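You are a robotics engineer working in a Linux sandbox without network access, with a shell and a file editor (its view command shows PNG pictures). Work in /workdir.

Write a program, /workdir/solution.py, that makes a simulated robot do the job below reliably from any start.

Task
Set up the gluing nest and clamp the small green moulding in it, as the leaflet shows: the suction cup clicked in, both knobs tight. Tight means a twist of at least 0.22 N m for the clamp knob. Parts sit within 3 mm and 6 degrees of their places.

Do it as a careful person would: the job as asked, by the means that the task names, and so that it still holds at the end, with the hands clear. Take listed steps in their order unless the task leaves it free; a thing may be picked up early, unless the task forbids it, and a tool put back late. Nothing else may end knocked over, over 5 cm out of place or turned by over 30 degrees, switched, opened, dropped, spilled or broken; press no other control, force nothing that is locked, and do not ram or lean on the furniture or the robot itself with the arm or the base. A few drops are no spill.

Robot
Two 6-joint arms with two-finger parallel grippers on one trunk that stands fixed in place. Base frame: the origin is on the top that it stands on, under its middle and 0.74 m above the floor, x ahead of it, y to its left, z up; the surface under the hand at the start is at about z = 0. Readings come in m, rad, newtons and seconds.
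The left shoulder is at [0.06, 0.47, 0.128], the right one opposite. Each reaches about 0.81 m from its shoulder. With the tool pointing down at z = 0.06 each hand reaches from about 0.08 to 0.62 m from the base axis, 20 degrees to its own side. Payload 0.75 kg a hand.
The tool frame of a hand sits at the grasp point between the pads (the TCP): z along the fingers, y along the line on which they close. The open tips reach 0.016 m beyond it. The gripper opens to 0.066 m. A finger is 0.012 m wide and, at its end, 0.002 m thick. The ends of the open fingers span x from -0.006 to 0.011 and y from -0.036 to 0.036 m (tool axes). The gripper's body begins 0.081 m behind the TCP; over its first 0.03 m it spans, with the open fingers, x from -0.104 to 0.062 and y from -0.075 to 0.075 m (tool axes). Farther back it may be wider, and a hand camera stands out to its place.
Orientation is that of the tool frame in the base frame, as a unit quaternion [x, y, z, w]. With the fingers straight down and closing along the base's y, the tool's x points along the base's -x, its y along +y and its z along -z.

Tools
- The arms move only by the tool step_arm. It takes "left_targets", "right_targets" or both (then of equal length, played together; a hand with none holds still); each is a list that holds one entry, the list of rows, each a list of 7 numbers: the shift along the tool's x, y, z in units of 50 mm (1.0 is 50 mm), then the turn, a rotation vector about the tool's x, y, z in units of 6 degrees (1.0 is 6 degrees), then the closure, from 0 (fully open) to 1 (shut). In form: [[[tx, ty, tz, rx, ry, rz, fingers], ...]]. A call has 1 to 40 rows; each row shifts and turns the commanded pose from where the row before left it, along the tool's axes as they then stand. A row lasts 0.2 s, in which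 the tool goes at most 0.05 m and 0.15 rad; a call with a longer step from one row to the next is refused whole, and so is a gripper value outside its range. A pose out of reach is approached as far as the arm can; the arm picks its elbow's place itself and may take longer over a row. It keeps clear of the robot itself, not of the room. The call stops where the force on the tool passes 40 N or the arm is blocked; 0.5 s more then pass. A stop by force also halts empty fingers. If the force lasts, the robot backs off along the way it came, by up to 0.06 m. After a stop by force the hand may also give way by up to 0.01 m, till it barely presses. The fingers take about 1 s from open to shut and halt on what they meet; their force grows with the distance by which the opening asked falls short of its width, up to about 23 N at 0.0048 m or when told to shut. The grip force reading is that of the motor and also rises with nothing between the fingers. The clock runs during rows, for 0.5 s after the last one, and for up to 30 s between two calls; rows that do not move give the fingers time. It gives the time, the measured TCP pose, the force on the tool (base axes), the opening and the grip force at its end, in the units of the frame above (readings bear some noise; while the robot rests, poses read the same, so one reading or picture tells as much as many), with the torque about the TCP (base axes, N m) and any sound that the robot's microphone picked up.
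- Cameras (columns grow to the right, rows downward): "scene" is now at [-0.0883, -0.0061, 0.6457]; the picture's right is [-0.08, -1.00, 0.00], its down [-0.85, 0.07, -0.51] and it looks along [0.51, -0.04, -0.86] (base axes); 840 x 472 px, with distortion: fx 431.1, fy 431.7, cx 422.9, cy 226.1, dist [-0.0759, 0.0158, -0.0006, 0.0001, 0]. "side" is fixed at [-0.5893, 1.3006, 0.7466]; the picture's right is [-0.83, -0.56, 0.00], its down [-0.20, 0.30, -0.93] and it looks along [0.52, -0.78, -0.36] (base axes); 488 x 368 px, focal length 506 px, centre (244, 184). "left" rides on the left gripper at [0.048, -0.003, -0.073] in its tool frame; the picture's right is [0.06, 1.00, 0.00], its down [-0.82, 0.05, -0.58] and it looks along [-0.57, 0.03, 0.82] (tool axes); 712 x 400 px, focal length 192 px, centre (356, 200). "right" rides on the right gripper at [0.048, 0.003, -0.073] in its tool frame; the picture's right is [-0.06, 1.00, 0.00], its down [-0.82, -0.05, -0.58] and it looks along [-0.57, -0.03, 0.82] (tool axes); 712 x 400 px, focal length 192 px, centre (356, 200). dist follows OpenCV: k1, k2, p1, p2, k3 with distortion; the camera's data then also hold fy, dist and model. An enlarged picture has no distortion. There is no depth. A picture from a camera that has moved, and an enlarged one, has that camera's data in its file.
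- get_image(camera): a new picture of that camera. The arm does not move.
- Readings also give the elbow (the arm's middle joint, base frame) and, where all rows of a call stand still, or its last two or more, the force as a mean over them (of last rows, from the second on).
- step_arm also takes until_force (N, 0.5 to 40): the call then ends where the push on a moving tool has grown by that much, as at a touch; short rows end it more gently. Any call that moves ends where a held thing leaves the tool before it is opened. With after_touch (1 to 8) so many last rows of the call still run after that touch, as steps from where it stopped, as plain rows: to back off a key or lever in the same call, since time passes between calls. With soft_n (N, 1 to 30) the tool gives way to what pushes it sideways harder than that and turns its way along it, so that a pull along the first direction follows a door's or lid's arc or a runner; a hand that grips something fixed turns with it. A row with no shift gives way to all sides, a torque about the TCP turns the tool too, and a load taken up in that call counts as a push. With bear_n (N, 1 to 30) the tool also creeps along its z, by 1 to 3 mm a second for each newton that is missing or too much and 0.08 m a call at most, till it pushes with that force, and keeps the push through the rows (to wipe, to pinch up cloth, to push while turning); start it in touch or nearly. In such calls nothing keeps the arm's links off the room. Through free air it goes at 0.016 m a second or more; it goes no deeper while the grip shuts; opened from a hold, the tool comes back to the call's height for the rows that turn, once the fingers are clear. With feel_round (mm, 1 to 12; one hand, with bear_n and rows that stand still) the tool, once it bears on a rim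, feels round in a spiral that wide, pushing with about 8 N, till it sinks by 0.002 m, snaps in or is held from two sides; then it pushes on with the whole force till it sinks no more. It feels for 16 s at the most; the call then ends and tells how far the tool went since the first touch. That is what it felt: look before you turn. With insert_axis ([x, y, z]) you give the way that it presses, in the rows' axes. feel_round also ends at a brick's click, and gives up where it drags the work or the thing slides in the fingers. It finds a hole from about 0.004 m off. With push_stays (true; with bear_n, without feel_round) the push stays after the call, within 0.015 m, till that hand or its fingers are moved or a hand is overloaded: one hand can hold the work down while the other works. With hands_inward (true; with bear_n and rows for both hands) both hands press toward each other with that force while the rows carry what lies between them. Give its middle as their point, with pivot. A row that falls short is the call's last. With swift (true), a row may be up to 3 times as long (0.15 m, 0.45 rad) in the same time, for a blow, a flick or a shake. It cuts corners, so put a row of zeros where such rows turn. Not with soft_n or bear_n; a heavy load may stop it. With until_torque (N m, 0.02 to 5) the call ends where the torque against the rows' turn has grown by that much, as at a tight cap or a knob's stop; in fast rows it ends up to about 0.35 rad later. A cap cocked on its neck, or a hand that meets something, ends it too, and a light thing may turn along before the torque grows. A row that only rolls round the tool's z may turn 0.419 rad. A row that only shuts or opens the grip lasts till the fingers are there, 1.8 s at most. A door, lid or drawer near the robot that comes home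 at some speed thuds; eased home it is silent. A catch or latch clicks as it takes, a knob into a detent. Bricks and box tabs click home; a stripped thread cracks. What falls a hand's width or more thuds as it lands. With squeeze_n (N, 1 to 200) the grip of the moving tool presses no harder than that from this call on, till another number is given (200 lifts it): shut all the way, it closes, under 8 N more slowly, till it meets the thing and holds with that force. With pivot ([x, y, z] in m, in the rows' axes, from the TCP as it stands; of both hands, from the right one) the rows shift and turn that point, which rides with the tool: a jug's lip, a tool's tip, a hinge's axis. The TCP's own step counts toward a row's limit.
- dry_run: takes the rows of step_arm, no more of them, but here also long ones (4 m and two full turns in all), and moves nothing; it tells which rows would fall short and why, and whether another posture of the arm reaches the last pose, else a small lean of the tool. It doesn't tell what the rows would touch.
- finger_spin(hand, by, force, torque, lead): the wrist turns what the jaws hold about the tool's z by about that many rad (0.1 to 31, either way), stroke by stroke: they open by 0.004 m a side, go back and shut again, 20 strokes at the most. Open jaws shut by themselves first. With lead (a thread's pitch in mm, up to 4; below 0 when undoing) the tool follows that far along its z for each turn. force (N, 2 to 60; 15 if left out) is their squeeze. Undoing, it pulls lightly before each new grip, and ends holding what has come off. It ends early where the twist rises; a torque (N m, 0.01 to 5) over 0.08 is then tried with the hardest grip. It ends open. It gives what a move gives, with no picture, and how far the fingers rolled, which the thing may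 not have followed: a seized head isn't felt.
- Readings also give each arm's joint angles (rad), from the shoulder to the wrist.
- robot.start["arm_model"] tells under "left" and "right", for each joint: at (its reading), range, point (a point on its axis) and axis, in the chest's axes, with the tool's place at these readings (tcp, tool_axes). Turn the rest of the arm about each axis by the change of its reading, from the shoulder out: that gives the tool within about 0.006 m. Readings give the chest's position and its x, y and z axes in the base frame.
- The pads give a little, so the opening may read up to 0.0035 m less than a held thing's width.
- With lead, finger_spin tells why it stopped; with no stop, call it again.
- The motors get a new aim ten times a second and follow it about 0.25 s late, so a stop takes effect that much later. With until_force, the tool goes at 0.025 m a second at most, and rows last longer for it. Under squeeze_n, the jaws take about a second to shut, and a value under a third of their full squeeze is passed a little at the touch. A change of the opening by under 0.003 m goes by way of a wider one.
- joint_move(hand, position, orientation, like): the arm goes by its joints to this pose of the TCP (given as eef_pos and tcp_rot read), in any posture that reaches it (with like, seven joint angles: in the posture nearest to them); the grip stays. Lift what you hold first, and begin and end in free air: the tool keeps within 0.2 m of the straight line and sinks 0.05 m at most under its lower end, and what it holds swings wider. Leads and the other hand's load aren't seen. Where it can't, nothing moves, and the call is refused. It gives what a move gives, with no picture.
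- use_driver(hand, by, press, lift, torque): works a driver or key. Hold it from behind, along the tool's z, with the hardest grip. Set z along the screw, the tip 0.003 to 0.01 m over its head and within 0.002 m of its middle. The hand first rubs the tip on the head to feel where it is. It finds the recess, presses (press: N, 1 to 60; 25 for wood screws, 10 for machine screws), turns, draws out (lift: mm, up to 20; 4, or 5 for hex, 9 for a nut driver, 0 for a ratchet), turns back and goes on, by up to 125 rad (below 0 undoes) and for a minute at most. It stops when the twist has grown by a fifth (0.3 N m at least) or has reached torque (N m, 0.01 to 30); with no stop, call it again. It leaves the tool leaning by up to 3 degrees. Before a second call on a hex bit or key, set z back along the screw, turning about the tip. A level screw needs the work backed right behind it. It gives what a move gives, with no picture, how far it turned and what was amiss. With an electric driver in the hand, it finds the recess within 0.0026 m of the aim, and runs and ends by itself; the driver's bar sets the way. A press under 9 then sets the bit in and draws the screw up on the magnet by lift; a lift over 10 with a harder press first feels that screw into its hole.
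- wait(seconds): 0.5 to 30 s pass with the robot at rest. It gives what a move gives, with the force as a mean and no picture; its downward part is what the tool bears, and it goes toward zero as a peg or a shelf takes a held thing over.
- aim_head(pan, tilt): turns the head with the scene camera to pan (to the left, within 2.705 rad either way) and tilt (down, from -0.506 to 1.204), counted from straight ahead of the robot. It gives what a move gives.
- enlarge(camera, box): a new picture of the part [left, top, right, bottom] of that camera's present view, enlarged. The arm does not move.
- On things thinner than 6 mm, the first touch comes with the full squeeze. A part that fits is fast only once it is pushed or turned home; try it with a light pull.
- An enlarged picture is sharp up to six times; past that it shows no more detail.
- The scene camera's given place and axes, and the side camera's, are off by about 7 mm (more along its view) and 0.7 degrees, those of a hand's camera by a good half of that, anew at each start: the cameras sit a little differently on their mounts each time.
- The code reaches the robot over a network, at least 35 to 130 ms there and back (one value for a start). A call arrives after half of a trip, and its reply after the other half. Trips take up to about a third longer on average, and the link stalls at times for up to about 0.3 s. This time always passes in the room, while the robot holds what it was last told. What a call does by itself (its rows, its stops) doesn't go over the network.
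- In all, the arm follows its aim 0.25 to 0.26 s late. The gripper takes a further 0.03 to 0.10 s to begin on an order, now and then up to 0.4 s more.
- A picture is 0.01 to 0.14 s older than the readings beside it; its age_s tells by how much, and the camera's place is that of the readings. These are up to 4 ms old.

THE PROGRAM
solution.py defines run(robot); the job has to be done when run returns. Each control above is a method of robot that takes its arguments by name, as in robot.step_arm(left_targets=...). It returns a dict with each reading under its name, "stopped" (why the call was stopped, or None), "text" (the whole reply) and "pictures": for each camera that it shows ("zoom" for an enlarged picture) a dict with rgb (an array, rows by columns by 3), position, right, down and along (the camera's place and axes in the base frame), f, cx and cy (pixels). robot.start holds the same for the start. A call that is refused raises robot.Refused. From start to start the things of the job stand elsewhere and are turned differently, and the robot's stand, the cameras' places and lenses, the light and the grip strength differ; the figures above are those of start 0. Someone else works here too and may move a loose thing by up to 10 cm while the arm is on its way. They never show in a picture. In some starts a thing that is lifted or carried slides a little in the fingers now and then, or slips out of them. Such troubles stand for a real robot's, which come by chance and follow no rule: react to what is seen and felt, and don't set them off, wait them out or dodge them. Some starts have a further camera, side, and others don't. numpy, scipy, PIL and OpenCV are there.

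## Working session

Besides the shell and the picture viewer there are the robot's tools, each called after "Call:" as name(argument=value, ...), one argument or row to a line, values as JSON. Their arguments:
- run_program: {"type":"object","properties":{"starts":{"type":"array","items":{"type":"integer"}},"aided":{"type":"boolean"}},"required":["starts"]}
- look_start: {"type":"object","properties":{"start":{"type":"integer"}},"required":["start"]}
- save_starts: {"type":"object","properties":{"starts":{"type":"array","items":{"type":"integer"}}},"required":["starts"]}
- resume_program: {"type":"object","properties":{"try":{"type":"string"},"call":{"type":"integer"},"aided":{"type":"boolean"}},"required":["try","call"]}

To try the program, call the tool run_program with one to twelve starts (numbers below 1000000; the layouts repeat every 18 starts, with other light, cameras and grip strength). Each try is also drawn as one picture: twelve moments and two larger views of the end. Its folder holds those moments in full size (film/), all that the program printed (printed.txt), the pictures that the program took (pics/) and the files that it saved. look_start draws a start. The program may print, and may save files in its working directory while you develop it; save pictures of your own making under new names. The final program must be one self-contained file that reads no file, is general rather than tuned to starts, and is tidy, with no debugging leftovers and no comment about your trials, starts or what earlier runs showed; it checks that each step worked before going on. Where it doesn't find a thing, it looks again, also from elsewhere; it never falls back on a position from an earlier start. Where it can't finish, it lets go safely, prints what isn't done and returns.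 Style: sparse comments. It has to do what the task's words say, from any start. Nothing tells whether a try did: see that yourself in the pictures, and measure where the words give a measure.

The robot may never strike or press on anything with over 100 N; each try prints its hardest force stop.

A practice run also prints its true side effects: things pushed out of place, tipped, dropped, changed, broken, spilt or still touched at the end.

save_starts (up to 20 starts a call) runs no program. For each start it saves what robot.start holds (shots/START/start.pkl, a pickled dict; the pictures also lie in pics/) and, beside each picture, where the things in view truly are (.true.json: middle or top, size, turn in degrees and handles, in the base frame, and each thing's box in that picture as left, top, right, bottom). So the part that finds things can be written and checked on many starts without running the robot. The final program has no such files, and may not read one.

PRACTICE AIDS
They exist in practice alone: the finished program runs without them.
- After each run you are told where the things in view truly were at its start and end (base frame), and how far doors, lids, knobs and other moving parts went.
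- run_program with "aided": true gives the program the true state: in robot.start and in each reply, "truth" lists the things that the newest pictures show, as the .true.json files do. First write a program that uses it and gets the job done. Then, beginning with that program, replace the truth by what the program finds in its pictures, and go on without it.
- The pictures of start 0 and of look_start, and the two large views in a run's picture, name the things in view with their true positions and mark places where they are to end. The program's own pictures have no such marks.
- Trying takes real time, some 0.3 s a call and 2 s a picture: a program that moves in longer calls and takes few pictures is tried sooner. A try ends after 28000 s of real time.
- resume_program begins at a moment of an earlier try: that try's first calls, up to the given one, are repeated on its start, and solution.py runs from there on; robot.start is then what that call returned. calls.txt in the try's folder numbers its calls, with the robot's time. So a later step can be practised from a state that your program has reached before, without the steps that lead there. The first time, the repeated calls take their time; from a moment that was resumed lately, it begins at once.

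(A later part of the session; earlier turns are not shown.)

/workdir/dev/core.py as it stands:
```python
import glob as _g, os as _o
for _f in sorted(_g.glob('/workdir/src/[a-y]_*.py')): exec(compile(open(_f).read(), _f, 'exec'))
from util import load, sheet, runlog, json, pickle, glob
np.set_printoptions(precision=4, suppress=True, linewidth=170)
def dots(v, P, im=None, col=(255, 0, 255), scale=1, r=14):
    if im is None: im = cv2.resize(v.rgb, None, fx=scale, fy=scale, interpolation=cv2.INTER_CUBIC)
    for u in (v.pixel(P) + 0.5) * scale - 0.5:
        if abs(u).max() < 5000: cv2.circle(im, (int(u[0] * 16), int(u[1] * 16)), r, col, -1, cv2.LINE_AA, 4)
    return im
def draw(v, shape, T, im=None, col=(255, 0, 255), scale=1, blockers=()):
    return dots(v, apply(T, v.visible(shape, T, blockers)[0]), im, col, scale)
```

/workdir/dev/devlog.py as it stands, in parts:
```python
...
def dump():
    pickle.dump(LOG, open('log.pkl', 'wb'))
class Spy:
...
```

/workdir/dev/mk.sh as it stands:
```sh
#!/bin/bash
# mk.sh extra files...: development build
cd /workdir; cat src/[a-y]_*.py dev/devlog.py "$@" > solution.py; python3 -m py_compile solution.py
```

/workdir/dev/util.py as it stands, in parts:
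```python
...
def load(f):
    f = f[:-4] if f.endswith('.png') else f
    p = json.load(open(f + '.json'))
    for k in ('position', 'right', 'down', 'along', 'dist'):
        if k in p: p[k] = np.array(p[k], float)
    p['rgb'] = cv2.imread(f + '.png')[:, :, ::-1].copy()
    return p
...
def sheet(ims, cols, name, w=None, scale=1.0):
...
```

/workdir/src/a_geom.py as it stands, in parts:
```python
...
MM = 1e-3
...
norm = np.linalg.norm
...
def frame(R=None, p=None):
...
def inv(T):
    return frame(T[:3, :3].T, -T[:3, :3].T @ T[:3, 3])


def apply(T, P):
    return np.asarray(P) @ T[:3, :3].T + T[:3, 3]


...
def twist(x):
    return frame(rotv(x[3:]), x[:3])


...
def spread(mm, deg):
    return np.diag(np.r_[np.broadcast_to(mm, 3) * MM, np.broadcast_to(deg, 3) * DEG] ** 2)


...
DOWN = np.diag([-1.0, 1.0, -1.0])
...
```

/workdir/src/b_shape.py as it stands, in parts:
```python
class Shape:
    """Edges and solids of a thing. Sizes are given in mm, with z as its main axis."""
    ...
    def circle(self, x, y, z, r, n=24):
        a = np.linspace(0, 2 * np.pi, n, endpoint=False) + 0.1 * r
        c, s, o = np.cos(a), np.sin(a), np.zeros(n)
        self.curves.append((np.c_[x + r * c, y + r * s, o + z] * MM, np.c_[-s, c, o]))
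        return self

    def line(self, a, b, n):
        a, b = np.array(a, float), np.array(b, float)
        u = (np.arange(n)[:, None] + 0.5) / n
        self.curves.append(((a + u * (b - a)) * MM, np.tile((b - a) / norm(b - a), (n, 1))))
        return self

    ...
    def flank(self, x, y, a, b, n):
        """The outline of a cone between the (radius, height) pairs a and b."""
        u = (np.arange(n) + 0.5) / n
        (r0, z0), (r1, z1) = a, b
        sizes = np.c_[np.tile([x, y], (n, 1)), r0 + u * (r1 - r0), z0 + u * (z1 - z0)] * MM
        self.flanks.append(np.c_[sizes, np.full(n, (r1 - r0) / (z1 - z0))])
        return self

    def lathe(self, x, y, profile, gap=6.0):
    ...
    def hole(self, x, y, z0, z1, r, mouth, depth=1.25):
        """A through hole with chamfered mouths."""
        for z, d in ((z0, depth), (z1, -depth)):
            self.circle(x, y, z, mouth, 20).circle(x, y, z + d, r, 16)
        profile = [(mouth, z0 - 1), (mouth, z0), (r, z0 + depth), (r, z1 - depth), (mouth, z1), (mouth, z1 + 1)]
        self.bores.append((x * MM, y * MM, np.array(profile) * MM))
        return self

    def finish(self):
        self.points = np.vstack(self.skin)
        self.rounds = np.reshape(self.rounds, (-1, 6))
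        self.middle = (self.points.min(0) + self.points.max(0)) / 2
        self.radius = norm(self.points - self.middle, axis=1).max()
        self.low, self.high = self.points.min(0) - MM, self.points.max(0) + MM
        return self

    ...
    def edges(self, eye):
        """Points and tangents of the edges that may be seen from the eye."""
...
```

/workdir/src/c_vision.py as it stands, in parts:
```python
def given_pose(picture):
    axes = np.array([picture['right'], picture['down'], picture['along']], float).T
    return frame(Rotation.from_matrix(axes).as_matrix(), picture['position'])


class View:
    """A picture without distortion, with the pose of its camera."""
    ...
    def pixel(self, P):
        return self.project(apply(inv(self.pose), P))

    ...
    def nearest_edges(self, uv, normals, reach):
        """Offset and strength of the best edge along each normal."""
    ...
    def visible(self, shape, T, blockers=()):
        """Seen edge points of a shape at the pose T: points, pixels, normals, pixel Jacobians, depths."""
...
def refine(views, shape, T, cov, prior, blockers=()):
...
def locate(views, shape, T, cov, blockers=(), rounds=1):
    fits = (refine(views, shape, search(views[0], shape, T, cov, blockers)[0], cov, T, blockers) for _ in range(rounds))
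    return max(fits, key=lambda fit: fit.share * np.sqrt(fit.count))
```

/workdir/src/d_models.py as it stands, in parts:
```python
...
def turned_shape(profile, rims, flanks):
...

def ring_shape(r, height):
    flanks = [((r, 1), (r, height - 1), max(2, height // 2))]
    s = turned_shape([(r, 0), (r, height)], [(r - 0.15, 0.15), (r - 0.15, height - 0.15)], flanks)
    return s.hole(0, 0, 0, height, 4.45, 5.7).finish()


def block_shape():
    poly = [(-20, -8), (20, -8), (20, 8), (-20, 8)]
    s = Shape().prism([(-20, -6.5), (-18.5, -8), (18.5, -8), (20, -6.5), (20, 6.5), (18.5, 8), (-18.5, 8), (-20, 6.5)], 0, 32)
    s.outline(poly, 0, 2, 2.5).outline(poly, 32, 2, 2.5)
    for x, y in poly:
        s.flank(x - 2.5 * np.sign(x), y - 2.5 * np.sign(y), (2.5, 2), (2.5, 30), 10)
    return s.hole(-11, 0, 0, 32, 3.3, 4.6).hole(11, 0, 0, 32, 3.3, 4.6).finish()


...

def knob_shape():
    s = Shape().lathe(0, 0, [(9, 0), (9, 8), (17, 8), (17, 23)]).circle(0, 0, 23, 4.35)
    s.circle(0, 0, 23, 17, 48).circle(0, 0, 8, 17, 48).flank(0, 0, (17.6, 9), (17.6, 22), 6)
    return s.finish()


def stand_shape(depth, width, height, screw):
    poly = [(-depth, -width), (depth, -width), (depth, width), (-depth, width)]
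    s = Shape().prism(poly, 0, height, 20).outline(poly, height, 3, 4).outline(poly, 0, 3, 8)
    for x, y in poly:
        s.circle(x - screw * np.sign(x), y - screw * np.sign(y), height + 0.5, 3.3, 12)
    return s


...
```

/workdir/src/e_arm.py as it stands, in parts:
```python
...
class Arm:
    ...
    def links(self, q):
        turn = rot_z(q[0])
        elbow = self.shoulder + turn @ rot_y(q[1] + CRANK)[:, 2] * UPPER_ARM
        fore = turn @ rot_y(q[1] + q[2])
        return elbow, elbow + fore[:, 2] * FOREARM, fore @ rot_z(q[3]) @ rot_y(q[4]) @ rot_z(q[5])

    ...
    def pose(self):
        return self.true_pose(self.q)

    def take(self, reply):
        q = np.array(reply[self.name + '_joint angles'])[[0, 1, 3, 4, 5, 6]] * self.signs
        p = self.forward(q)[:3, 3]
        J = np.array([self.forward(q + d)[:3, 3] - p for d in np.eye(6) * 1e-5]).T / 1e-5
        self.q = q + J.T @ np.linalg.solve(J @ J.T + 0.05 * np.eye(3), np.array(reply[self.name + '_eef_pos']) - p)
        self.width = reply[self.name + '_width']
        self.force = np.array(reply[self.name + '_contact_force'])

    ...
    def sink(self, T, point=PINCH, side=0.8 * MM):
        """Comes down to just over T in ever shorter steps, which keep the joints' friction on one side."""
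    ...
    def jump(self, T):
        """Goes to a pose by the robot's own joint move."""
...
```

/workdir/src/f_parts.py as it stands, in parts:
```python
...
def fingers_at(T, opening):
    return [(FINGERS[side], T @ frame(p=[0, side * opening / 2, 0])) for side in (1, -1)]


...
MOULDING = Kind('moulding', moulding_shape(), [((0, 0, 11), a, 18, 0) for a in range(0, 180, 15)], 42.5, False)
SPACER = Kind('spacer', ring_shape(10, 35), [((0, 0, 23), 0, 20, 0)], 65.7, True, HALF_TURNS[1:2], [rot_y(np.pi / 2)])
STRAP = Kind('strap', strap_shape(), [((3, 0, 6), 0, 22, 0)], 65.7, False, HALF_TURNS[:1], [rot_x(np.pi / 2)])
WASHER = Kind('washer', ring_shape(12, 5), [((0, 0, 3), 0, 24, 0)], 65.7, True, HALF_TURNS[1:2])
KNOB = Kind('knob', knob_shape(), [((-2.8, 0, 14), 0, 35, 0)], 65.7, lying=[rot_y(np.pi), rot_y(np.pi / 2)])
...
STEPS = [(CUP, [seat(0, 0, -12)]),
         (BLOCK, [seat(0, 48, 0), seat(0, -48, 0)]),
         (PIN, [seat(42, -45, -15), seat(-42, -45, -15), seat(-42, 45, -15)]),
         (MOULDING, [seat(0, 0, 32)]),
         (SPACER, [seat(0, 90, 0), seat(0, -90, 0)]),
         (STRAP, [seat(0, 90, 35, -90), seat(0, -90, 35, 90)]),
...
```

```bash
cd /workdir/dev; cat > b7.py <<'E'
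from core import *
class R: pass
for run, calls in (('009_start0', (146, 236, 238)), ('009_start1', (91,)), ('009_start2', (144, 146))):
    L = pickle.load(open('../runs/%s/log.pkl' % run, 'rb')); r = R(); r.start = pickle.load(open('../shots/%s/start.pkl' % run.split('start')[1], 'rb'))
    for e in L:
        if e['tag'] == 'call' and e['call'] in calls:
            n = 'left' if 'left_targets' in e['kw'] else 'right'; a = Arm(r, n); a.take(e['r']); el, wr, Rm = a.links(a.q)
            print(run, e['call'], n, 'tcp', a.pose[:3, 3], 'z', Rm[:, 2], 'x', Rm[:, 0], 'wrist', wr, 'elbow', el, 'F', a.force)
E
python3 b7.py; cd ..; python3 - <<'E'
import cv2, numpy as np, glob
fs=[f for s in (0,2,1,3,4,5,6,7) for f in glob.glob('shots/%d/pics/*side.png'%s)][:4]; print(fs)
ims=[cv2.resize(cv2.imread(f),(732,552),interpolation=cv2.INTER_CUBIC) for f in fs]
while len(ims)<4: ims.append(ims[0]*0)
cv2.imwrite('pics/sides.png',np.vstack([np.hstack(ims[:2]),np.hstack(ims[2:])]))
E
```

```text
009_start0 146 left tcp [0.579  0.2732 0.1751] z [ 0.1201 -0.28   -0.9525] x [ 0.4637 -0.8325  0.3032] wrist [0.5551 0.3292 0.3653] elbow [0.2672 0.4111 0.3452] F [-1.2 -0.2  4.6]
009_start0 236 right tcp [ 0.6024 -0.3936  0.0996] z [-0.0291  0.0195 -0.9994] x [-0.3431 -0.9393 -0.0083] wrist [ 0.6083 -0.3975  0.2992] elbow [ 0.3109 -0.4368  0.2998] F [-1.9 -0.4 -0.4]
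009_start0 238 right tcp [ 0.5967 -0.3952  0.1268] z [-0.0653  0.008  -0.9978] x [-0.3464 -0.938   0.0152] wrist [ 0.6097 -0.3968  0.3261] elbow [ 0.3139 -0.4362  0.2951] F [ 3.8 -1.6 -2.6]
009_start1 91 right tcp [ 0.5946 -0.3576  0.1772] z [ 0.1619  0.0474 -0.9857] x [-0.9835  0.0895 -0.1572] wrist [ 0.5623 -0.3671  0.374 ] elbow [ 0.2696 -0.4271  0.3466] F [-4.4 -1.1  3.6]
009_start2 144 left tcp [0.485  0.2544 0.0787] z [-0.15   -0.4822 -0.8631] x [-0.3303 -0.7984  0.5034] wrist [0.5149 0.3507 0.251 ] elbow [0.2466 0.4211 0.3653] F [ 4.7 -1.1 -0.4]
009_start2 146 left tcp [0.479  0.2577 0.1151] z [-0.1812 -0.4662 -0.8659] x [-0.3221 -0.8038  0.5001] wrist [0.5152 0.3508 0.288 ] elbow [0.2369 0.4237 0.3732] F [-6.2  1.4 -7.4]
['shots/0/pics/000_side.png', 'shots/2/pics/000_side.png', 'shots/1/pics/000_side.png', 'shots/3/pics/000_side.png']
```

View /workdir/pics/sides.png

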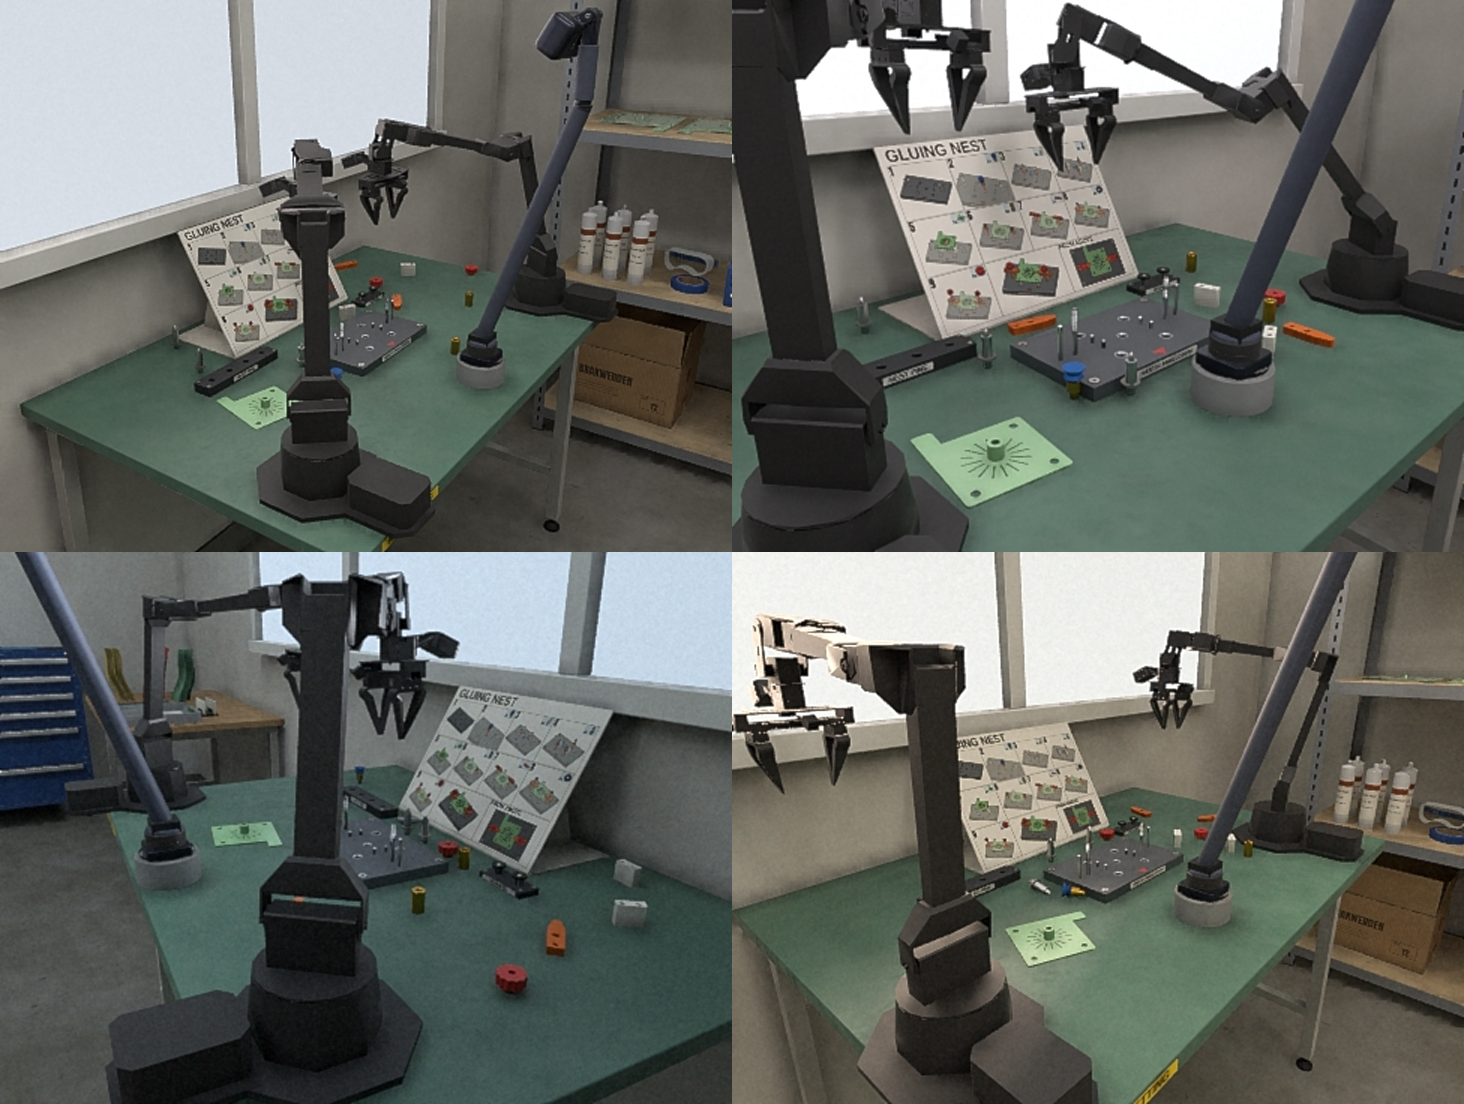

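```bash
cd /workdir/dev; cat > b8.py <<'E'
from core import *
import sys
def plate_xy(s):
    t = json.load(open('../shots/%d/pics/000_scene.true.json' % s)); t = t if isinstance(t, list) else t['things']
    w = np.mean([x['centre'] for x in t if 'washer' in x['name']], 0)
    return round((w[0] - 0.140 - 0.188) / 0.05) * 0.05 + 0.188, round((w[1] + 0.22) / 0.05) * 0.05
if __name__ == '__main__':
    ims = []
    for s in range(36):
        f = '../shots/%d/pics/000_side.png' % s
        if not glob.glob(f): continue
        p = load(f); print(s, plate_xy(s), p['position'], p['along'], p['f'])
        if s not in (1, 2, 0, 3): continue
        v = View(p, given_pose(p)); px, py = plate_xy(s); im = None
        for (x, z), col in (((0.36, 0.26), (255, 0, 0)), ((0.36, 0.22), (255, 160, 0)), ((0.412, 0), (0, 0, 255)), ((0.46, 0.26), (255, 0, 255))):
            im = dots(v, np.array([[px + x, y, z] for y in np.arange(-0.8, 0.8, 0.04)]), im, col, 1.6, 22)
        ims.append(im)
    sheet(ims, 2, '../pics/sill.png')
E
python3 b8.py
```

```text
0 (0.28800000000000003, 0.0) [-0.5893  1.3006  0.7466] [ 0.5193 -0.7765 -0.3568] 505.5
1 (0.338, -0.05) [-0.1366 -0.9465  0.4033] [ 0.4343  0.8402 -0.3248] 403.1
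2 (0.188, 0.0) [-0.4138  0.6246  0.4086] [ 0.6837 -0.6505 -0.3307] 450.1
3 (0.238, -0.05) [-0.389   0.7292  0.4388] [ 0.6252 -0.7119 -0.3197] 338.7
4 (0.28800000000000003, 0.0) [-0.2868  0.756   0.5205] [ 0.526  -0.743  -0.4138] 396.8
5 (0.28800000000000003, 0.0) [-0.281   1.0498  0.6223] [ 0.5069 -0.7834 -0.3597] 505.5
6 (0.238, -0.05) [ 0.3168 -1.3589  0.4094] [-0.1061  0.9637 -0.2449] 505.5
7 (0.338, 0.05) [ 0.3558 -0.8077  0.5633] [ 0.0521  0.8514 -0.5219] 404.4
8 (0.238, -0.05) [-0.6776  0.8642  0.5159] [ 0.6836 -0.6755 -0.2766] 505.5
9 (0.338, 0.05) [0.5084 0.9518 0.3483] [-0.2399 -0.9345 -0.263 ] 441.1
10 (0.238, 0.0) [-0.367   0.612   0.5358] [ 0.6827 -0.5847 -0.4382] 497.6
11 (0.238, 0.05) [-0.4616  0.7086  0.4583] [ 0.6913 -0.6665 -0.2791] 453.2
12 (0.338, -0.05) [-0.3214 -1.1983  0.6397] [ 0.4553  0.7912 -0.4082] 505.5
13 (0.28800000000000003, 0.0) [-0.5621  0.9605  0.6513] [ 0.6336 -0.6743 -0.3794] 505.5
14 (0.338, 0.05) [-0.3837 -0.6721  0.4512] [ 0.6778  0.6559 -0.3323] 404.6
15 (0.238, -0.05) [-0.3115  0.6954  0.4984] [ 0.5579 -0.73   -0.3947] 455.2
16 (0.238, -0.05) [0.1381 0.9105 0.4824] [ 0.0543 -0.9042 -0.4237] 505.5
17 (0.338, -0.05) [-0.019  -0.953   0.4671] [ 0.3793  0.8267 -0.4156] 439.8
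18 (0.28800000000000003, 0.0) [0.0623 0.8581 0.3597] [ 0.3113 -0.9054 -0.2888] 424.5
19 (0.338, -0.05) [-0.1126 -0.9566  0.4046] [ 0.4081  0.8519 -0.3282] 400.7
20 (0.188, 0.0) [-0.3895  0.6365  0.4348] [ 0.6579 -0.6585 -0.3654] 440.8
21 (0.238, -0.05) [ 0.3203 -0.9365  0.5763] [-0.1651  0.8265 -0.5381] 376.5
22 (0.28800000000000003, 0.0) [-0.4268  1.5198  0.662 ] [ 0.3873 -0.8734 -0.2951] 505.5
23 (0.28800000000000003, 0.0) [0.059  0.857  0.4109] [ 0.3352 -0.889  -0.3119] 475.0
24 (0.238, -0.05) [ 0.4807 -0.9734  0.3502] [-0.3023  0.9142 -0.2701] 450.9
25 (0.338, 0.05) [ 0.4282 -0.7977  0.5795] [-0.0359  0.8452 -0.5333] 411.8
26 (0.238, -0.05) [-0.072  -0.9424  0.5133] [ 0.3423  0.8046 -0.4853] 465.4
27 (0.338, 0.05) [0.4377 0.9046 0.5699] [-0.1449 -0.8451 -0.5146] 423.9
28 (0.238, 0.0) [-0.2833  0.6611  0.5709] [ 0.5926 -0.6433 -0.4848] 483.4
29 (0.238, 0.05) [ 0.326  -0.9026  0.3611] [-0.1484  0.9333 -0.327 ] 438.3
30 (0.338, -0.05) [-0.5092 -1.0817  0.644 ] [ 0.5911  0.7067 -0.3889] 505.5
31 (0.28800000000000003, 0.0) [-0.5301 -1.0224  0.6796] [ 0.5979  0.697  -0.396 ] 505.5
32 (0.338, 0.05) [ 0.0887 -0.927   0.3797] [ 0.2557  0.909  -0.3292] 505.5
33 (0.238, -0.05) [ 0.3489 -0.9618  0.3812] [-0.1511  0.9408 -0.3033] 447.1
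34 (0.238, -0.05) [0.2904 0.9209 0.4632] [-0.0203 -0.9197 -0.392 ] 505.5
35 (0.338, -0.05) [-0.3638  0.691   0.4057] [ 0.6166 -0.7573 -0.2151] 462.4
```

```bash
cd /workdir/dev; cat > b9.py <<'E'
from core import *
from b8 import plate_xy
ims = []
for s in (9, 24, 27, 29):
    p = load('../shots/%d/pics/000_side.png' % s)
    v = View(p, given_pose(p)); px, py = plate_xy(s); im = None
    for (x, z), col in (((0.36, 0.26), (255, 0, 0)), ((0.36, 0.22), (255, 160, 0)), ((0.412, 0), (0, 0, 255)), ((0.46, 0.22), (255, 0, 255))):
        im = dots(v, np.array([[px + x, y, z] for y in np.arange(-0.8, 0.8, 0.04)]), im, col, 1.6, 26)
    ims.append(im)
sheet(ims, 2, '../pics/sill.png')
E
python3 b9.py
```

```text
(no output)
```

View /workdir/pics/sill.png

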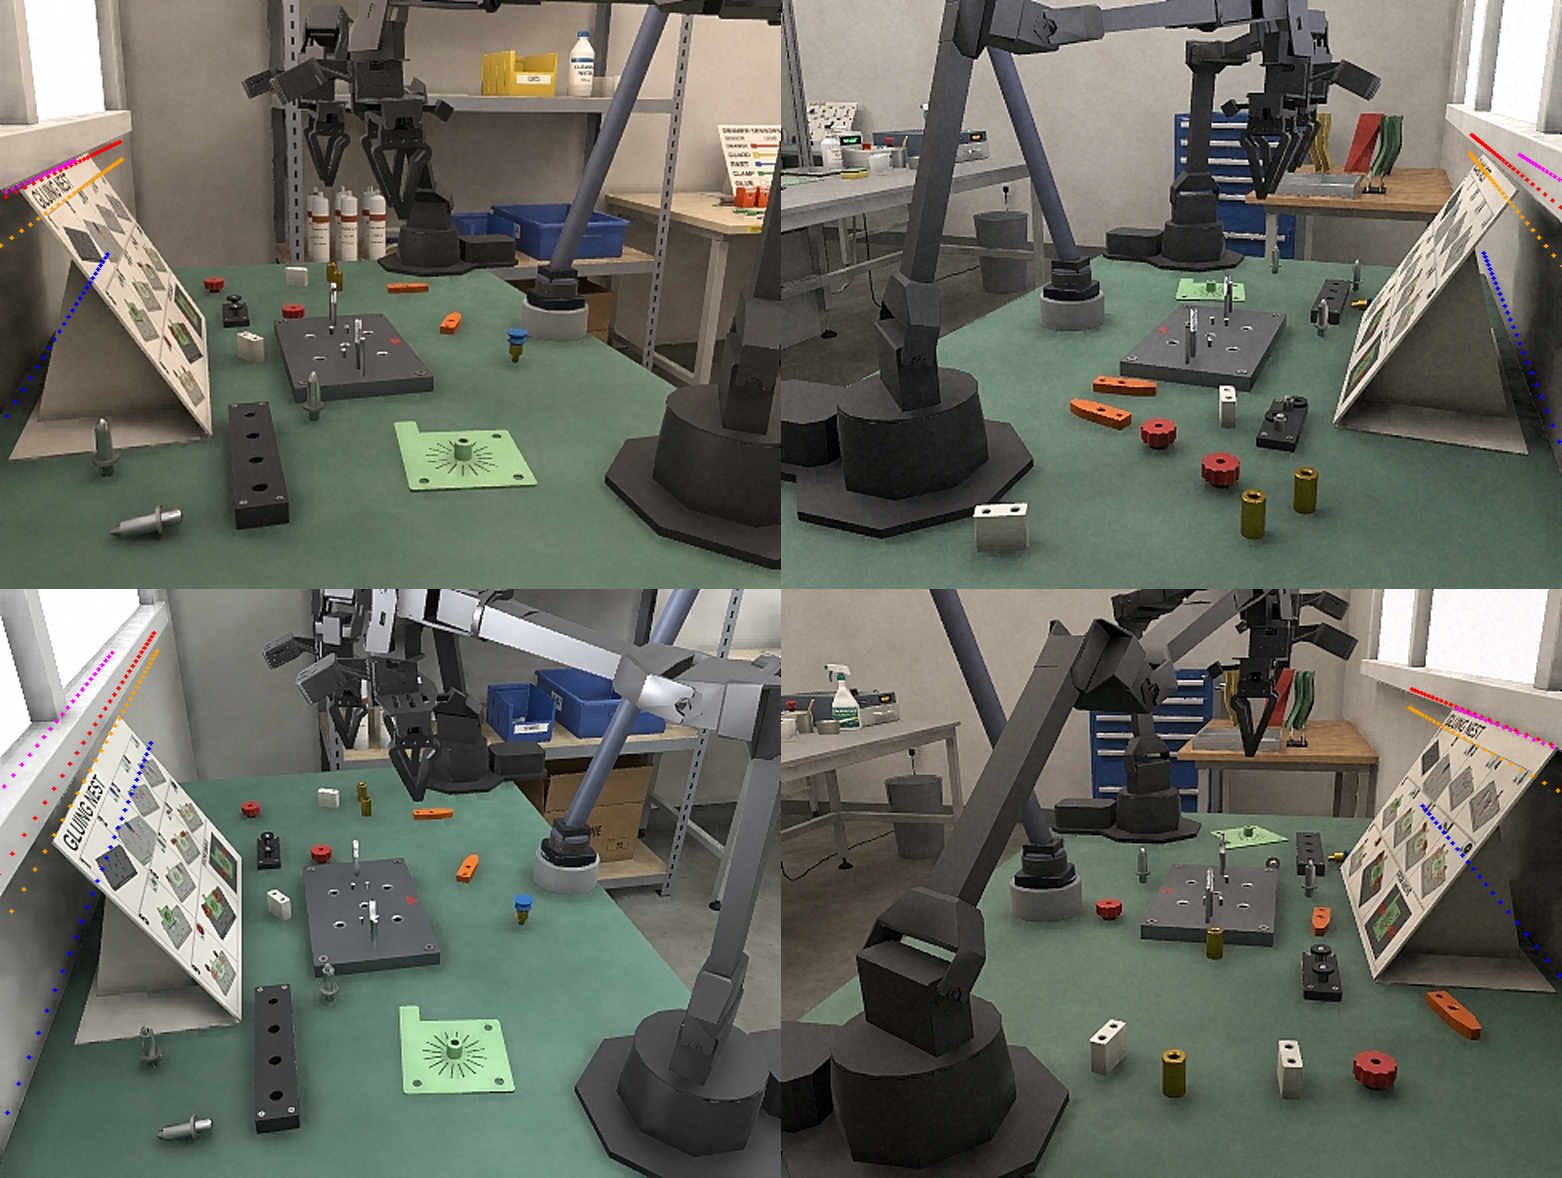

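```bash
cd /workdir/dev
cat > c1.py <<'E'
from core import *
import sys
def pics(run):
    return sorted((f for f in glob.glob(run + '/pics/*.png') if not f.split('/')[-1].startswith('000_')), key=lambda f: int(f.split('/')[-1].split('_')[0]))
if __name__ == '__main__':
    run = '../runs/' + sys.argv[1]; L = pickle.load(open(run + '/log.pkl', 'rb')); F = pics(run); ims = []
    for e in L:
        if e['tag'] == 'inhand' and e['a'][0] in sys.argv[2:]:
            kind = next(k for k, _ in STEPS if k.name == e['a'][0]); v = View(load(F[e['pic'] - 1]), e['cam'])
            ims.append(draw(v, kind.shape, e['fit']))
    sheet(ims[:6], 2, '../pics/inhand.png')
E
python3 c1.py 009_start2 washer knob
```

```text
(no output)
```

View /workdir/pics/inhand.png

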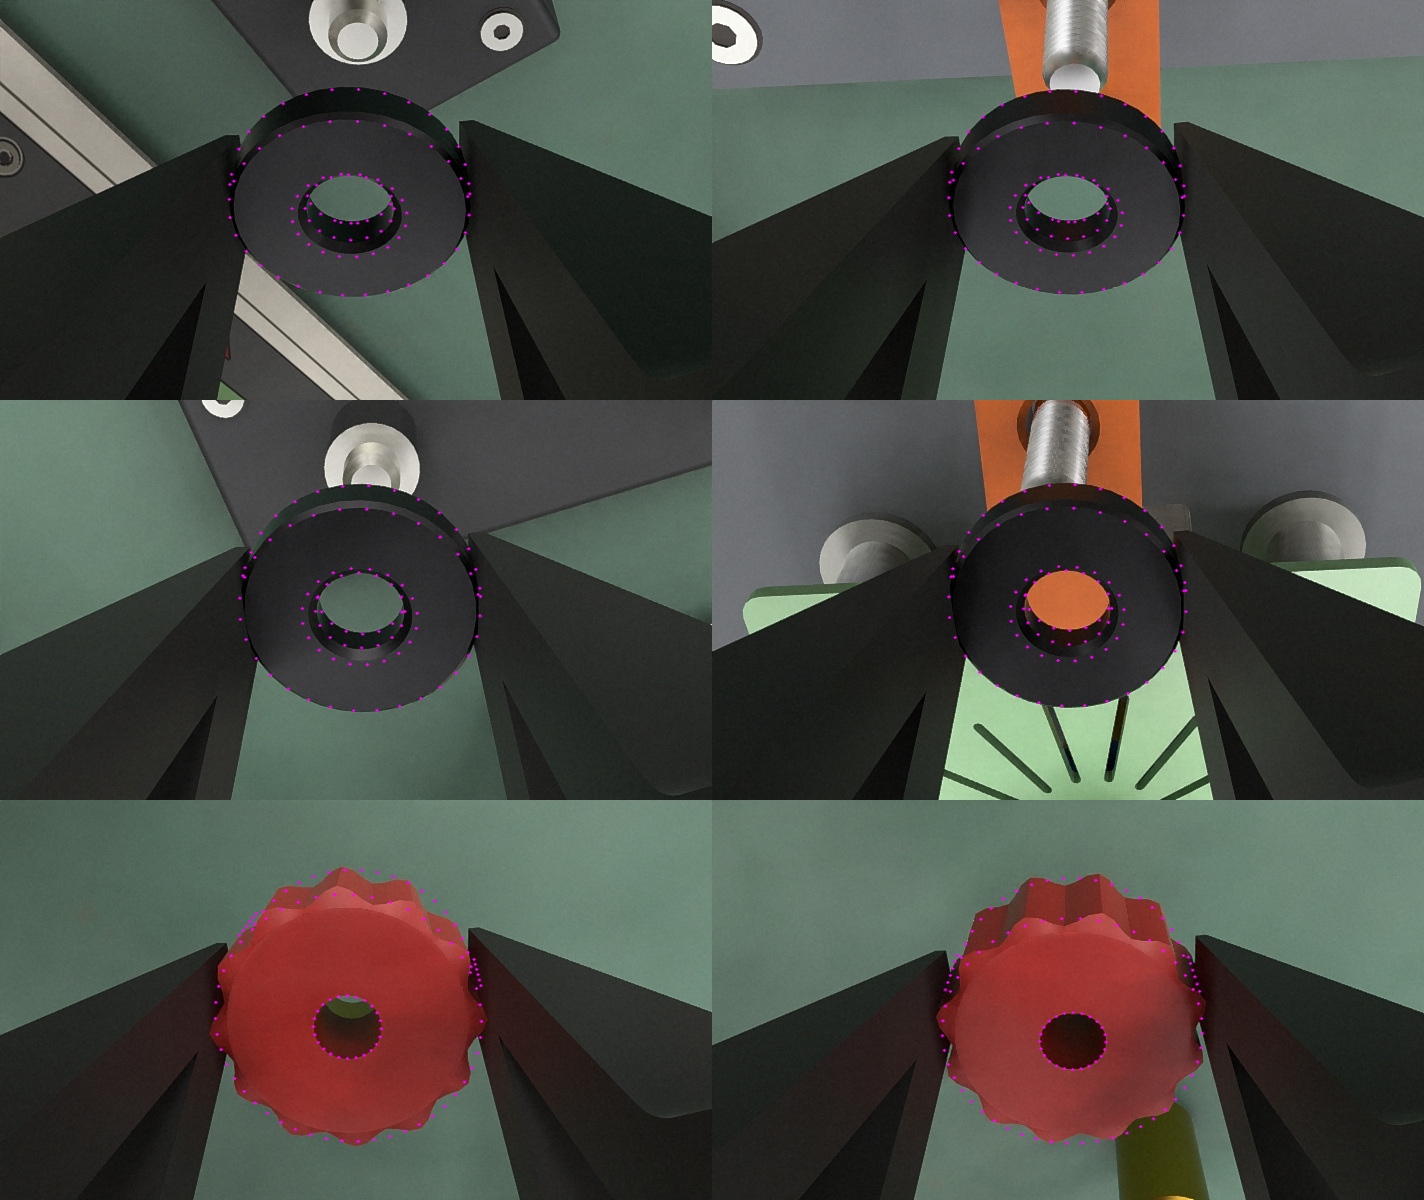

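```bash
cd /workdir/dev; cat > c2.py <<'E'
from core import *
from c1 import pics
import sys
from scipy.optimize import least_squares
run = '../runs/009_start2'; L = pickle.load(open(run + '/log.pkl', 'rb')); F = pics(run)
def washer(p):
    r, bevel, h, bore, mouth, depth = p
    s = turned_shape([(r - bevel, 0), (r, bevel), (r, h - bevel), (r - bevel, h)], [(r, bevel), (r, h - bevel), (r - bevel, h), (r - bevel, 0)], [])
    return s.hole(0, 0, 0, h, bore, mouth, depth).finish()
def knob(p):
    top, valley, tip, zv, zt, zb, bore, power = p
    s = Shape().lathe(0, 0, [(9, 0), (9, zb), (valley - .3, zb), (valley - .3, zv), (top - .3, 23.5)]).circle(0, 0, 23.5, bore).circle(0, 0, 23.5, top, 36)
    a = np.arange(49) * np.pi / 24; u = np.array([1, power, 0, power] * 12 + [1])
    r = valley + u * (tip - valley); P = np.c_[r * np.cos(a), r * np.sin(a), zv + u * (zt - zv)]
    for A, B in zip(P, P[1:]):
        s.line(A, B, 2); s.line((*A[:2], zb), (*B[:2], zb), 2)
    for A in P[:48:4]: s.line((*A[:2], zb + 1), A - [0, 0, 1], 4)
    return s.finish()
name = sys.argv[1]; make = globals()[name]
p = np.array({'washer': [12, 0.6, 5, 4.45, 5.2, 0.75], 'knob': [15.6, 16.2, 18, 23, 21.8, 9, 4.35, 0.35]}[name], float)
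D = []
for e in L:
    if e['tag'] == 'inhand' and e['a'][0] == name:
        v = View(load(F[e['pic'] - 1]), e['cam']); B = fingers_at(e['pose'], e['width'])
        T = e['fit']; T = frame(None, apply(T, [0, 0, 0.0025 if name == 'washer' else 0.02]) - [0, 0, 0.0025 if name == 'washer' else 0.02])
        cov = spread([1.5, 1.5, 1.0], [1.0, 1.0, 12 if name == 'knob' else 0.01])
        D.append([v, B, locate([v], make(p), T, cov, B, 4).pose, cov, e])
for it in range(6):
    s = make(p); tg = []
    for d in D:
        v, B, T, cov, e = d; f = refine([v], s, T, cov, T, B); d[2] = T = f.pose
        eye = inv(inv(v.pose) @ T)[:3, 3]; Pall = s.edges(eye)[0]
        P, uv, n, J, depth = v.visible(s, T, B); idx = [int(np.argmin(norm(Pall - x, axis=1))) for x in P]
        o, st = v.nearest_edges(uv, n, 0.5 * v.f / depth * MM); tg.append((idx, uv + o[:, None] * n, n, np.minimum(st / 0.04, 1), eye))
        if it == 5: print(f.share, f.count, (T[:3, 2]) * 57.3, (apply(T, [0, 0, .0025]) - apply(e['prior'], [0, 0, .0025])) * 1e3)
    p0 = p.copy()
    def res(x):
        s = make(x[:len(p)]); out = [(x[:len(p)] - p0) * 2]
        for k, (d, (idx, q, n, w, eye)) in enumerate(zip(D, tg)):
            y = x[len(p) + 6 * k:][:6] * np.repeat([1e-3, 1e-2], 3); T = d[2] @ twist(y)
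            out += [w * ((d[0].pixel(apply(T, s.edges(eye)[0][idx])) - q) * n).sum(1), y / np.sqrt(np.diag(d[3])) * 3, T[:2, 2] * 57.3 * 3]
        return np.concatenate(out)
    x = least_squares(res, np.r_[p, np.zeros(6 * len(D))], loss='cauchy', diff_step=None, max_nfev=6).x; p = x[:len(p)]
    for k, d in enumerate(D): d[2] = d[2] @ twist(x[len(p) + 6 * k:][:6] * np.repeat([1e-3, 1e-2], 3))
    print(p)
sheet([draw(d[0], make(p), d[2], blockers=d[1]) for d in D[:4]], 2, '../pics/fit_%s.png' % name)
E
python3 c2.py washer; python3 c2.py knob; python3 -c "
import cv2,numpy as np
a=cv2.imread('../pics/fit_washer.png');b=cv2.imread('../pics/fit_knob.png');cv2.imwrite('../pics/fit2.png',np.vstack([a[400:],b[:400]]))"
```

```text
[11.9605  0.4985  4.9934  4.3215  5.1177  0.9131]
[11.9308  0.4934  5.0253  4.3449  5.1029  0.8597]
[11.9179  0.4914  5.0203  4.3405  5.0988  0.855 ]
[11.9063  0.4895  5.0115  4.3365  5.0949  0.852 ]
[11.8952  0.4881  5.007   4.3323  5.09    0.8518]
0.983739837398374 121 [ 0.6194  0.5239 57.2943] [-0.1825 -1.3988  1.4805]
0.9836065573770492 120 [-0.0908 -3.0308 57.2197] [-0.0816 -0.3887  0.2766]
0.9523809523809523 100 [ 0.1766 -0.0406 57.2997] [-0.3268  0.6199  1.4648]
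0.9252336448598131 99 [-0.8843 -3.8275 57.1652] [-0.0406 -0.1337  0.112 ]
[11.8841  0.4871  5.0027  4.3285  5.0843  0.8521]
[15.3804 15.7961 17.9753 22.9084 23.1712  9.2384  4.2929  0.529 ]
[15.3815 15.7896 17.9482 22.9111 22.9696  9.11    4.2957  0.5587]
[15.3793 15.7821 17.9492 22.9036 22.9551  9.0812  4.2931  0.5594]
[15.3787 15.782  17.949  22.9005 22.9494  9.0776  4.2921  0.559 ]
[15.3777 15.7799 17.9465 22.8996 22.9506  9.0728  4.2925  0.5591]
0.8923766816143498 199 [ 0.0576  0.4871 57.2979] [-0.7378 -0.6167  0.5589]
0.8766519823788547 199 [ 0.1585  0.2231 57.2993] [-0.5574  0.3066  0.0966]
0.8722466960352423 198 [ 0.4911  1.0809 57.2877] [-0.3017 -0.6665 -0.0482]
[15.3767 15.7782 17.9446 22.9007 22.9482  9.0725  4.2917  0.5597]
```

View /workdir/pics/fit2.png

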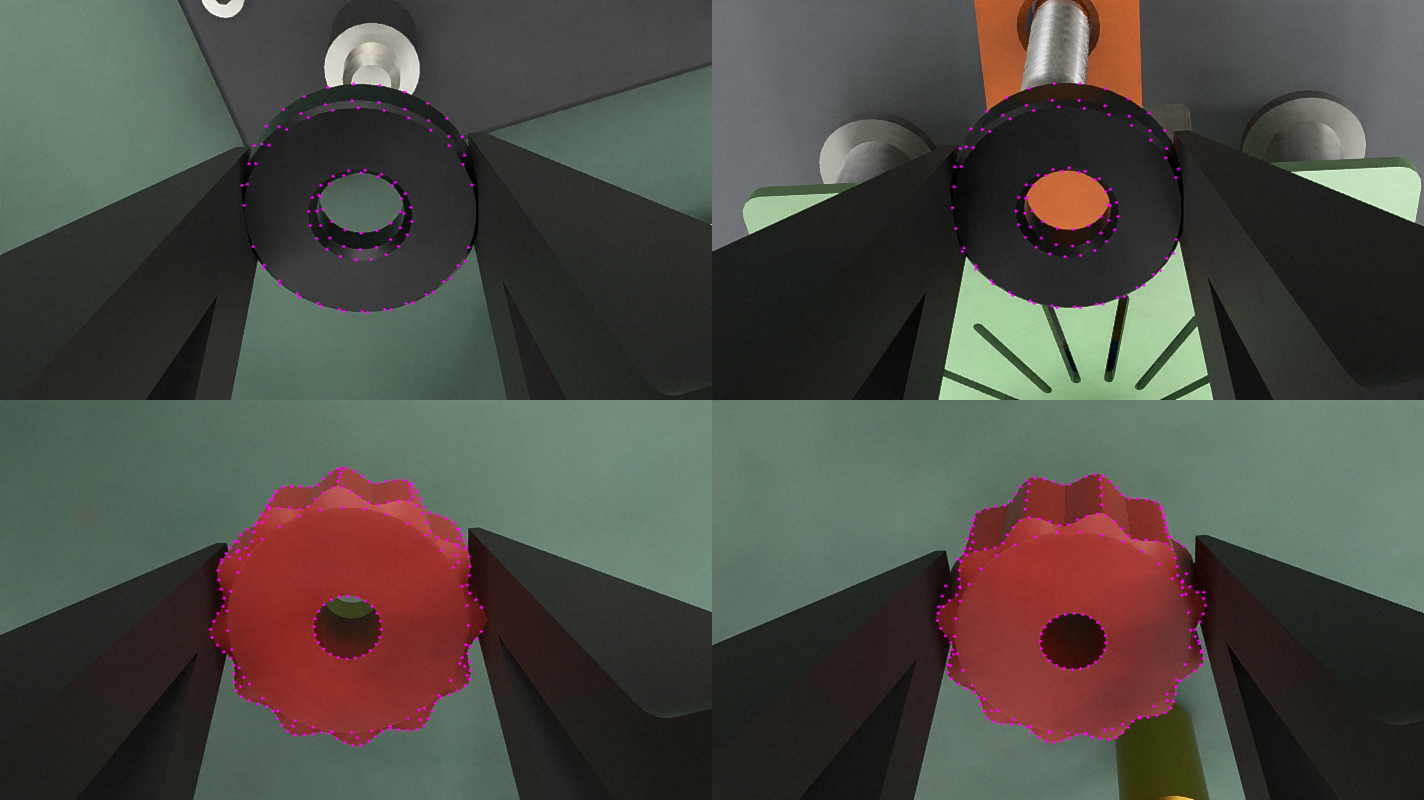

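```bash
cd /workdir; python3 - <<'E'
s = open('src/d_models.py').read()
a = s.index("def ring_shape"); b = s.index("def block_shape")
s = s[:a] + '''def spacer_shape():
    s = turned_shape([(10, 0), (10, 35)], [(9.85, 0.15), (9.85, 34.85)], [((10, 1), (10, 34), 17)])
    return s.hole(0, 0, 0, 35, 4.45, 5.7).finish()


def washer_shape():
    profile = [(11.5, 0), (12, 0.5), (12, 4.5), (11.5, 5)]
    return turned_shape(profile, profile, []).hole(0, 0, 0, 5, 4.35, 5.1, 0.85).finish()


''' + s[b:]
a = s.index("def knob_shape"); b = s.index("def stand_shape")
s = s[:a] + '''def knob_shape():
    s = Shape().lathe(0, 0, [(9, 0), (9, 9), (15.6, 9), (15.6, 23.5)]).circle(0, 0, 23.5, 4.3).circle(0, 0, 23.5, 15.4, 30)
    a = np.arange(49) * np.pi / 24
    star = np.c_[np.cos(a), np.sin(a)] * (16.9 + 1.1 * np.cos(12 * a))[:, None]
    for p, q in zip(star, star[1:]):
        s.line((*p, 22.9), (*q, 22.9), 1).line((*p, 9), (*q, 9), 1)
    for p in star[:48:4]:
        s.line((*p, 10), (*p, 22), 4)
        s.skin.append(np.array([(*p, 9), (*p, 16), (*p, 22.9)]) * MM)
    return s.flank(0, 0, (9, 1), (9, 8), 4).circle(0, 0, 0, 9).circle(0, 0, 0, 4.3).finish()


''' + s[b:]
open('src/d_models.py', 'w').write(s)
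s = open('src/f_parts.py').read()
s = s.replace("ring_shape(10, 35)", "spacer_shape()").replace("ring_shape(12, 5)", "washer_shape()")
open('src/f_parts.py', 'w').write(s)
E
cat > dev/x2.py <<'E'

def run(robot):
    robot = Spy(robot)
    arms = [Arm(robot, 'left'), Arm(robot, 'right')]
    for arm in arms: arm.jump(frame(DOWN, [0.25, 0.5 * arm.side, 0.25]))
    robot.aim_head(pan=0.0, tilt=1.05)
    robot.enlarge(camera='scene', box=[0, 0, 840, 472])
    for v in (40, 197):
        for u in (0, 280, 560):
            robot.enlarge(camera='scene', box=[u, v, u + 280, v + 157])
    robot.enlarge(camera='scene', box=[280, 315, 560, 472])
    dump()
E
dev/mk.sh dev/x2.py
```

```text
(no output)
```

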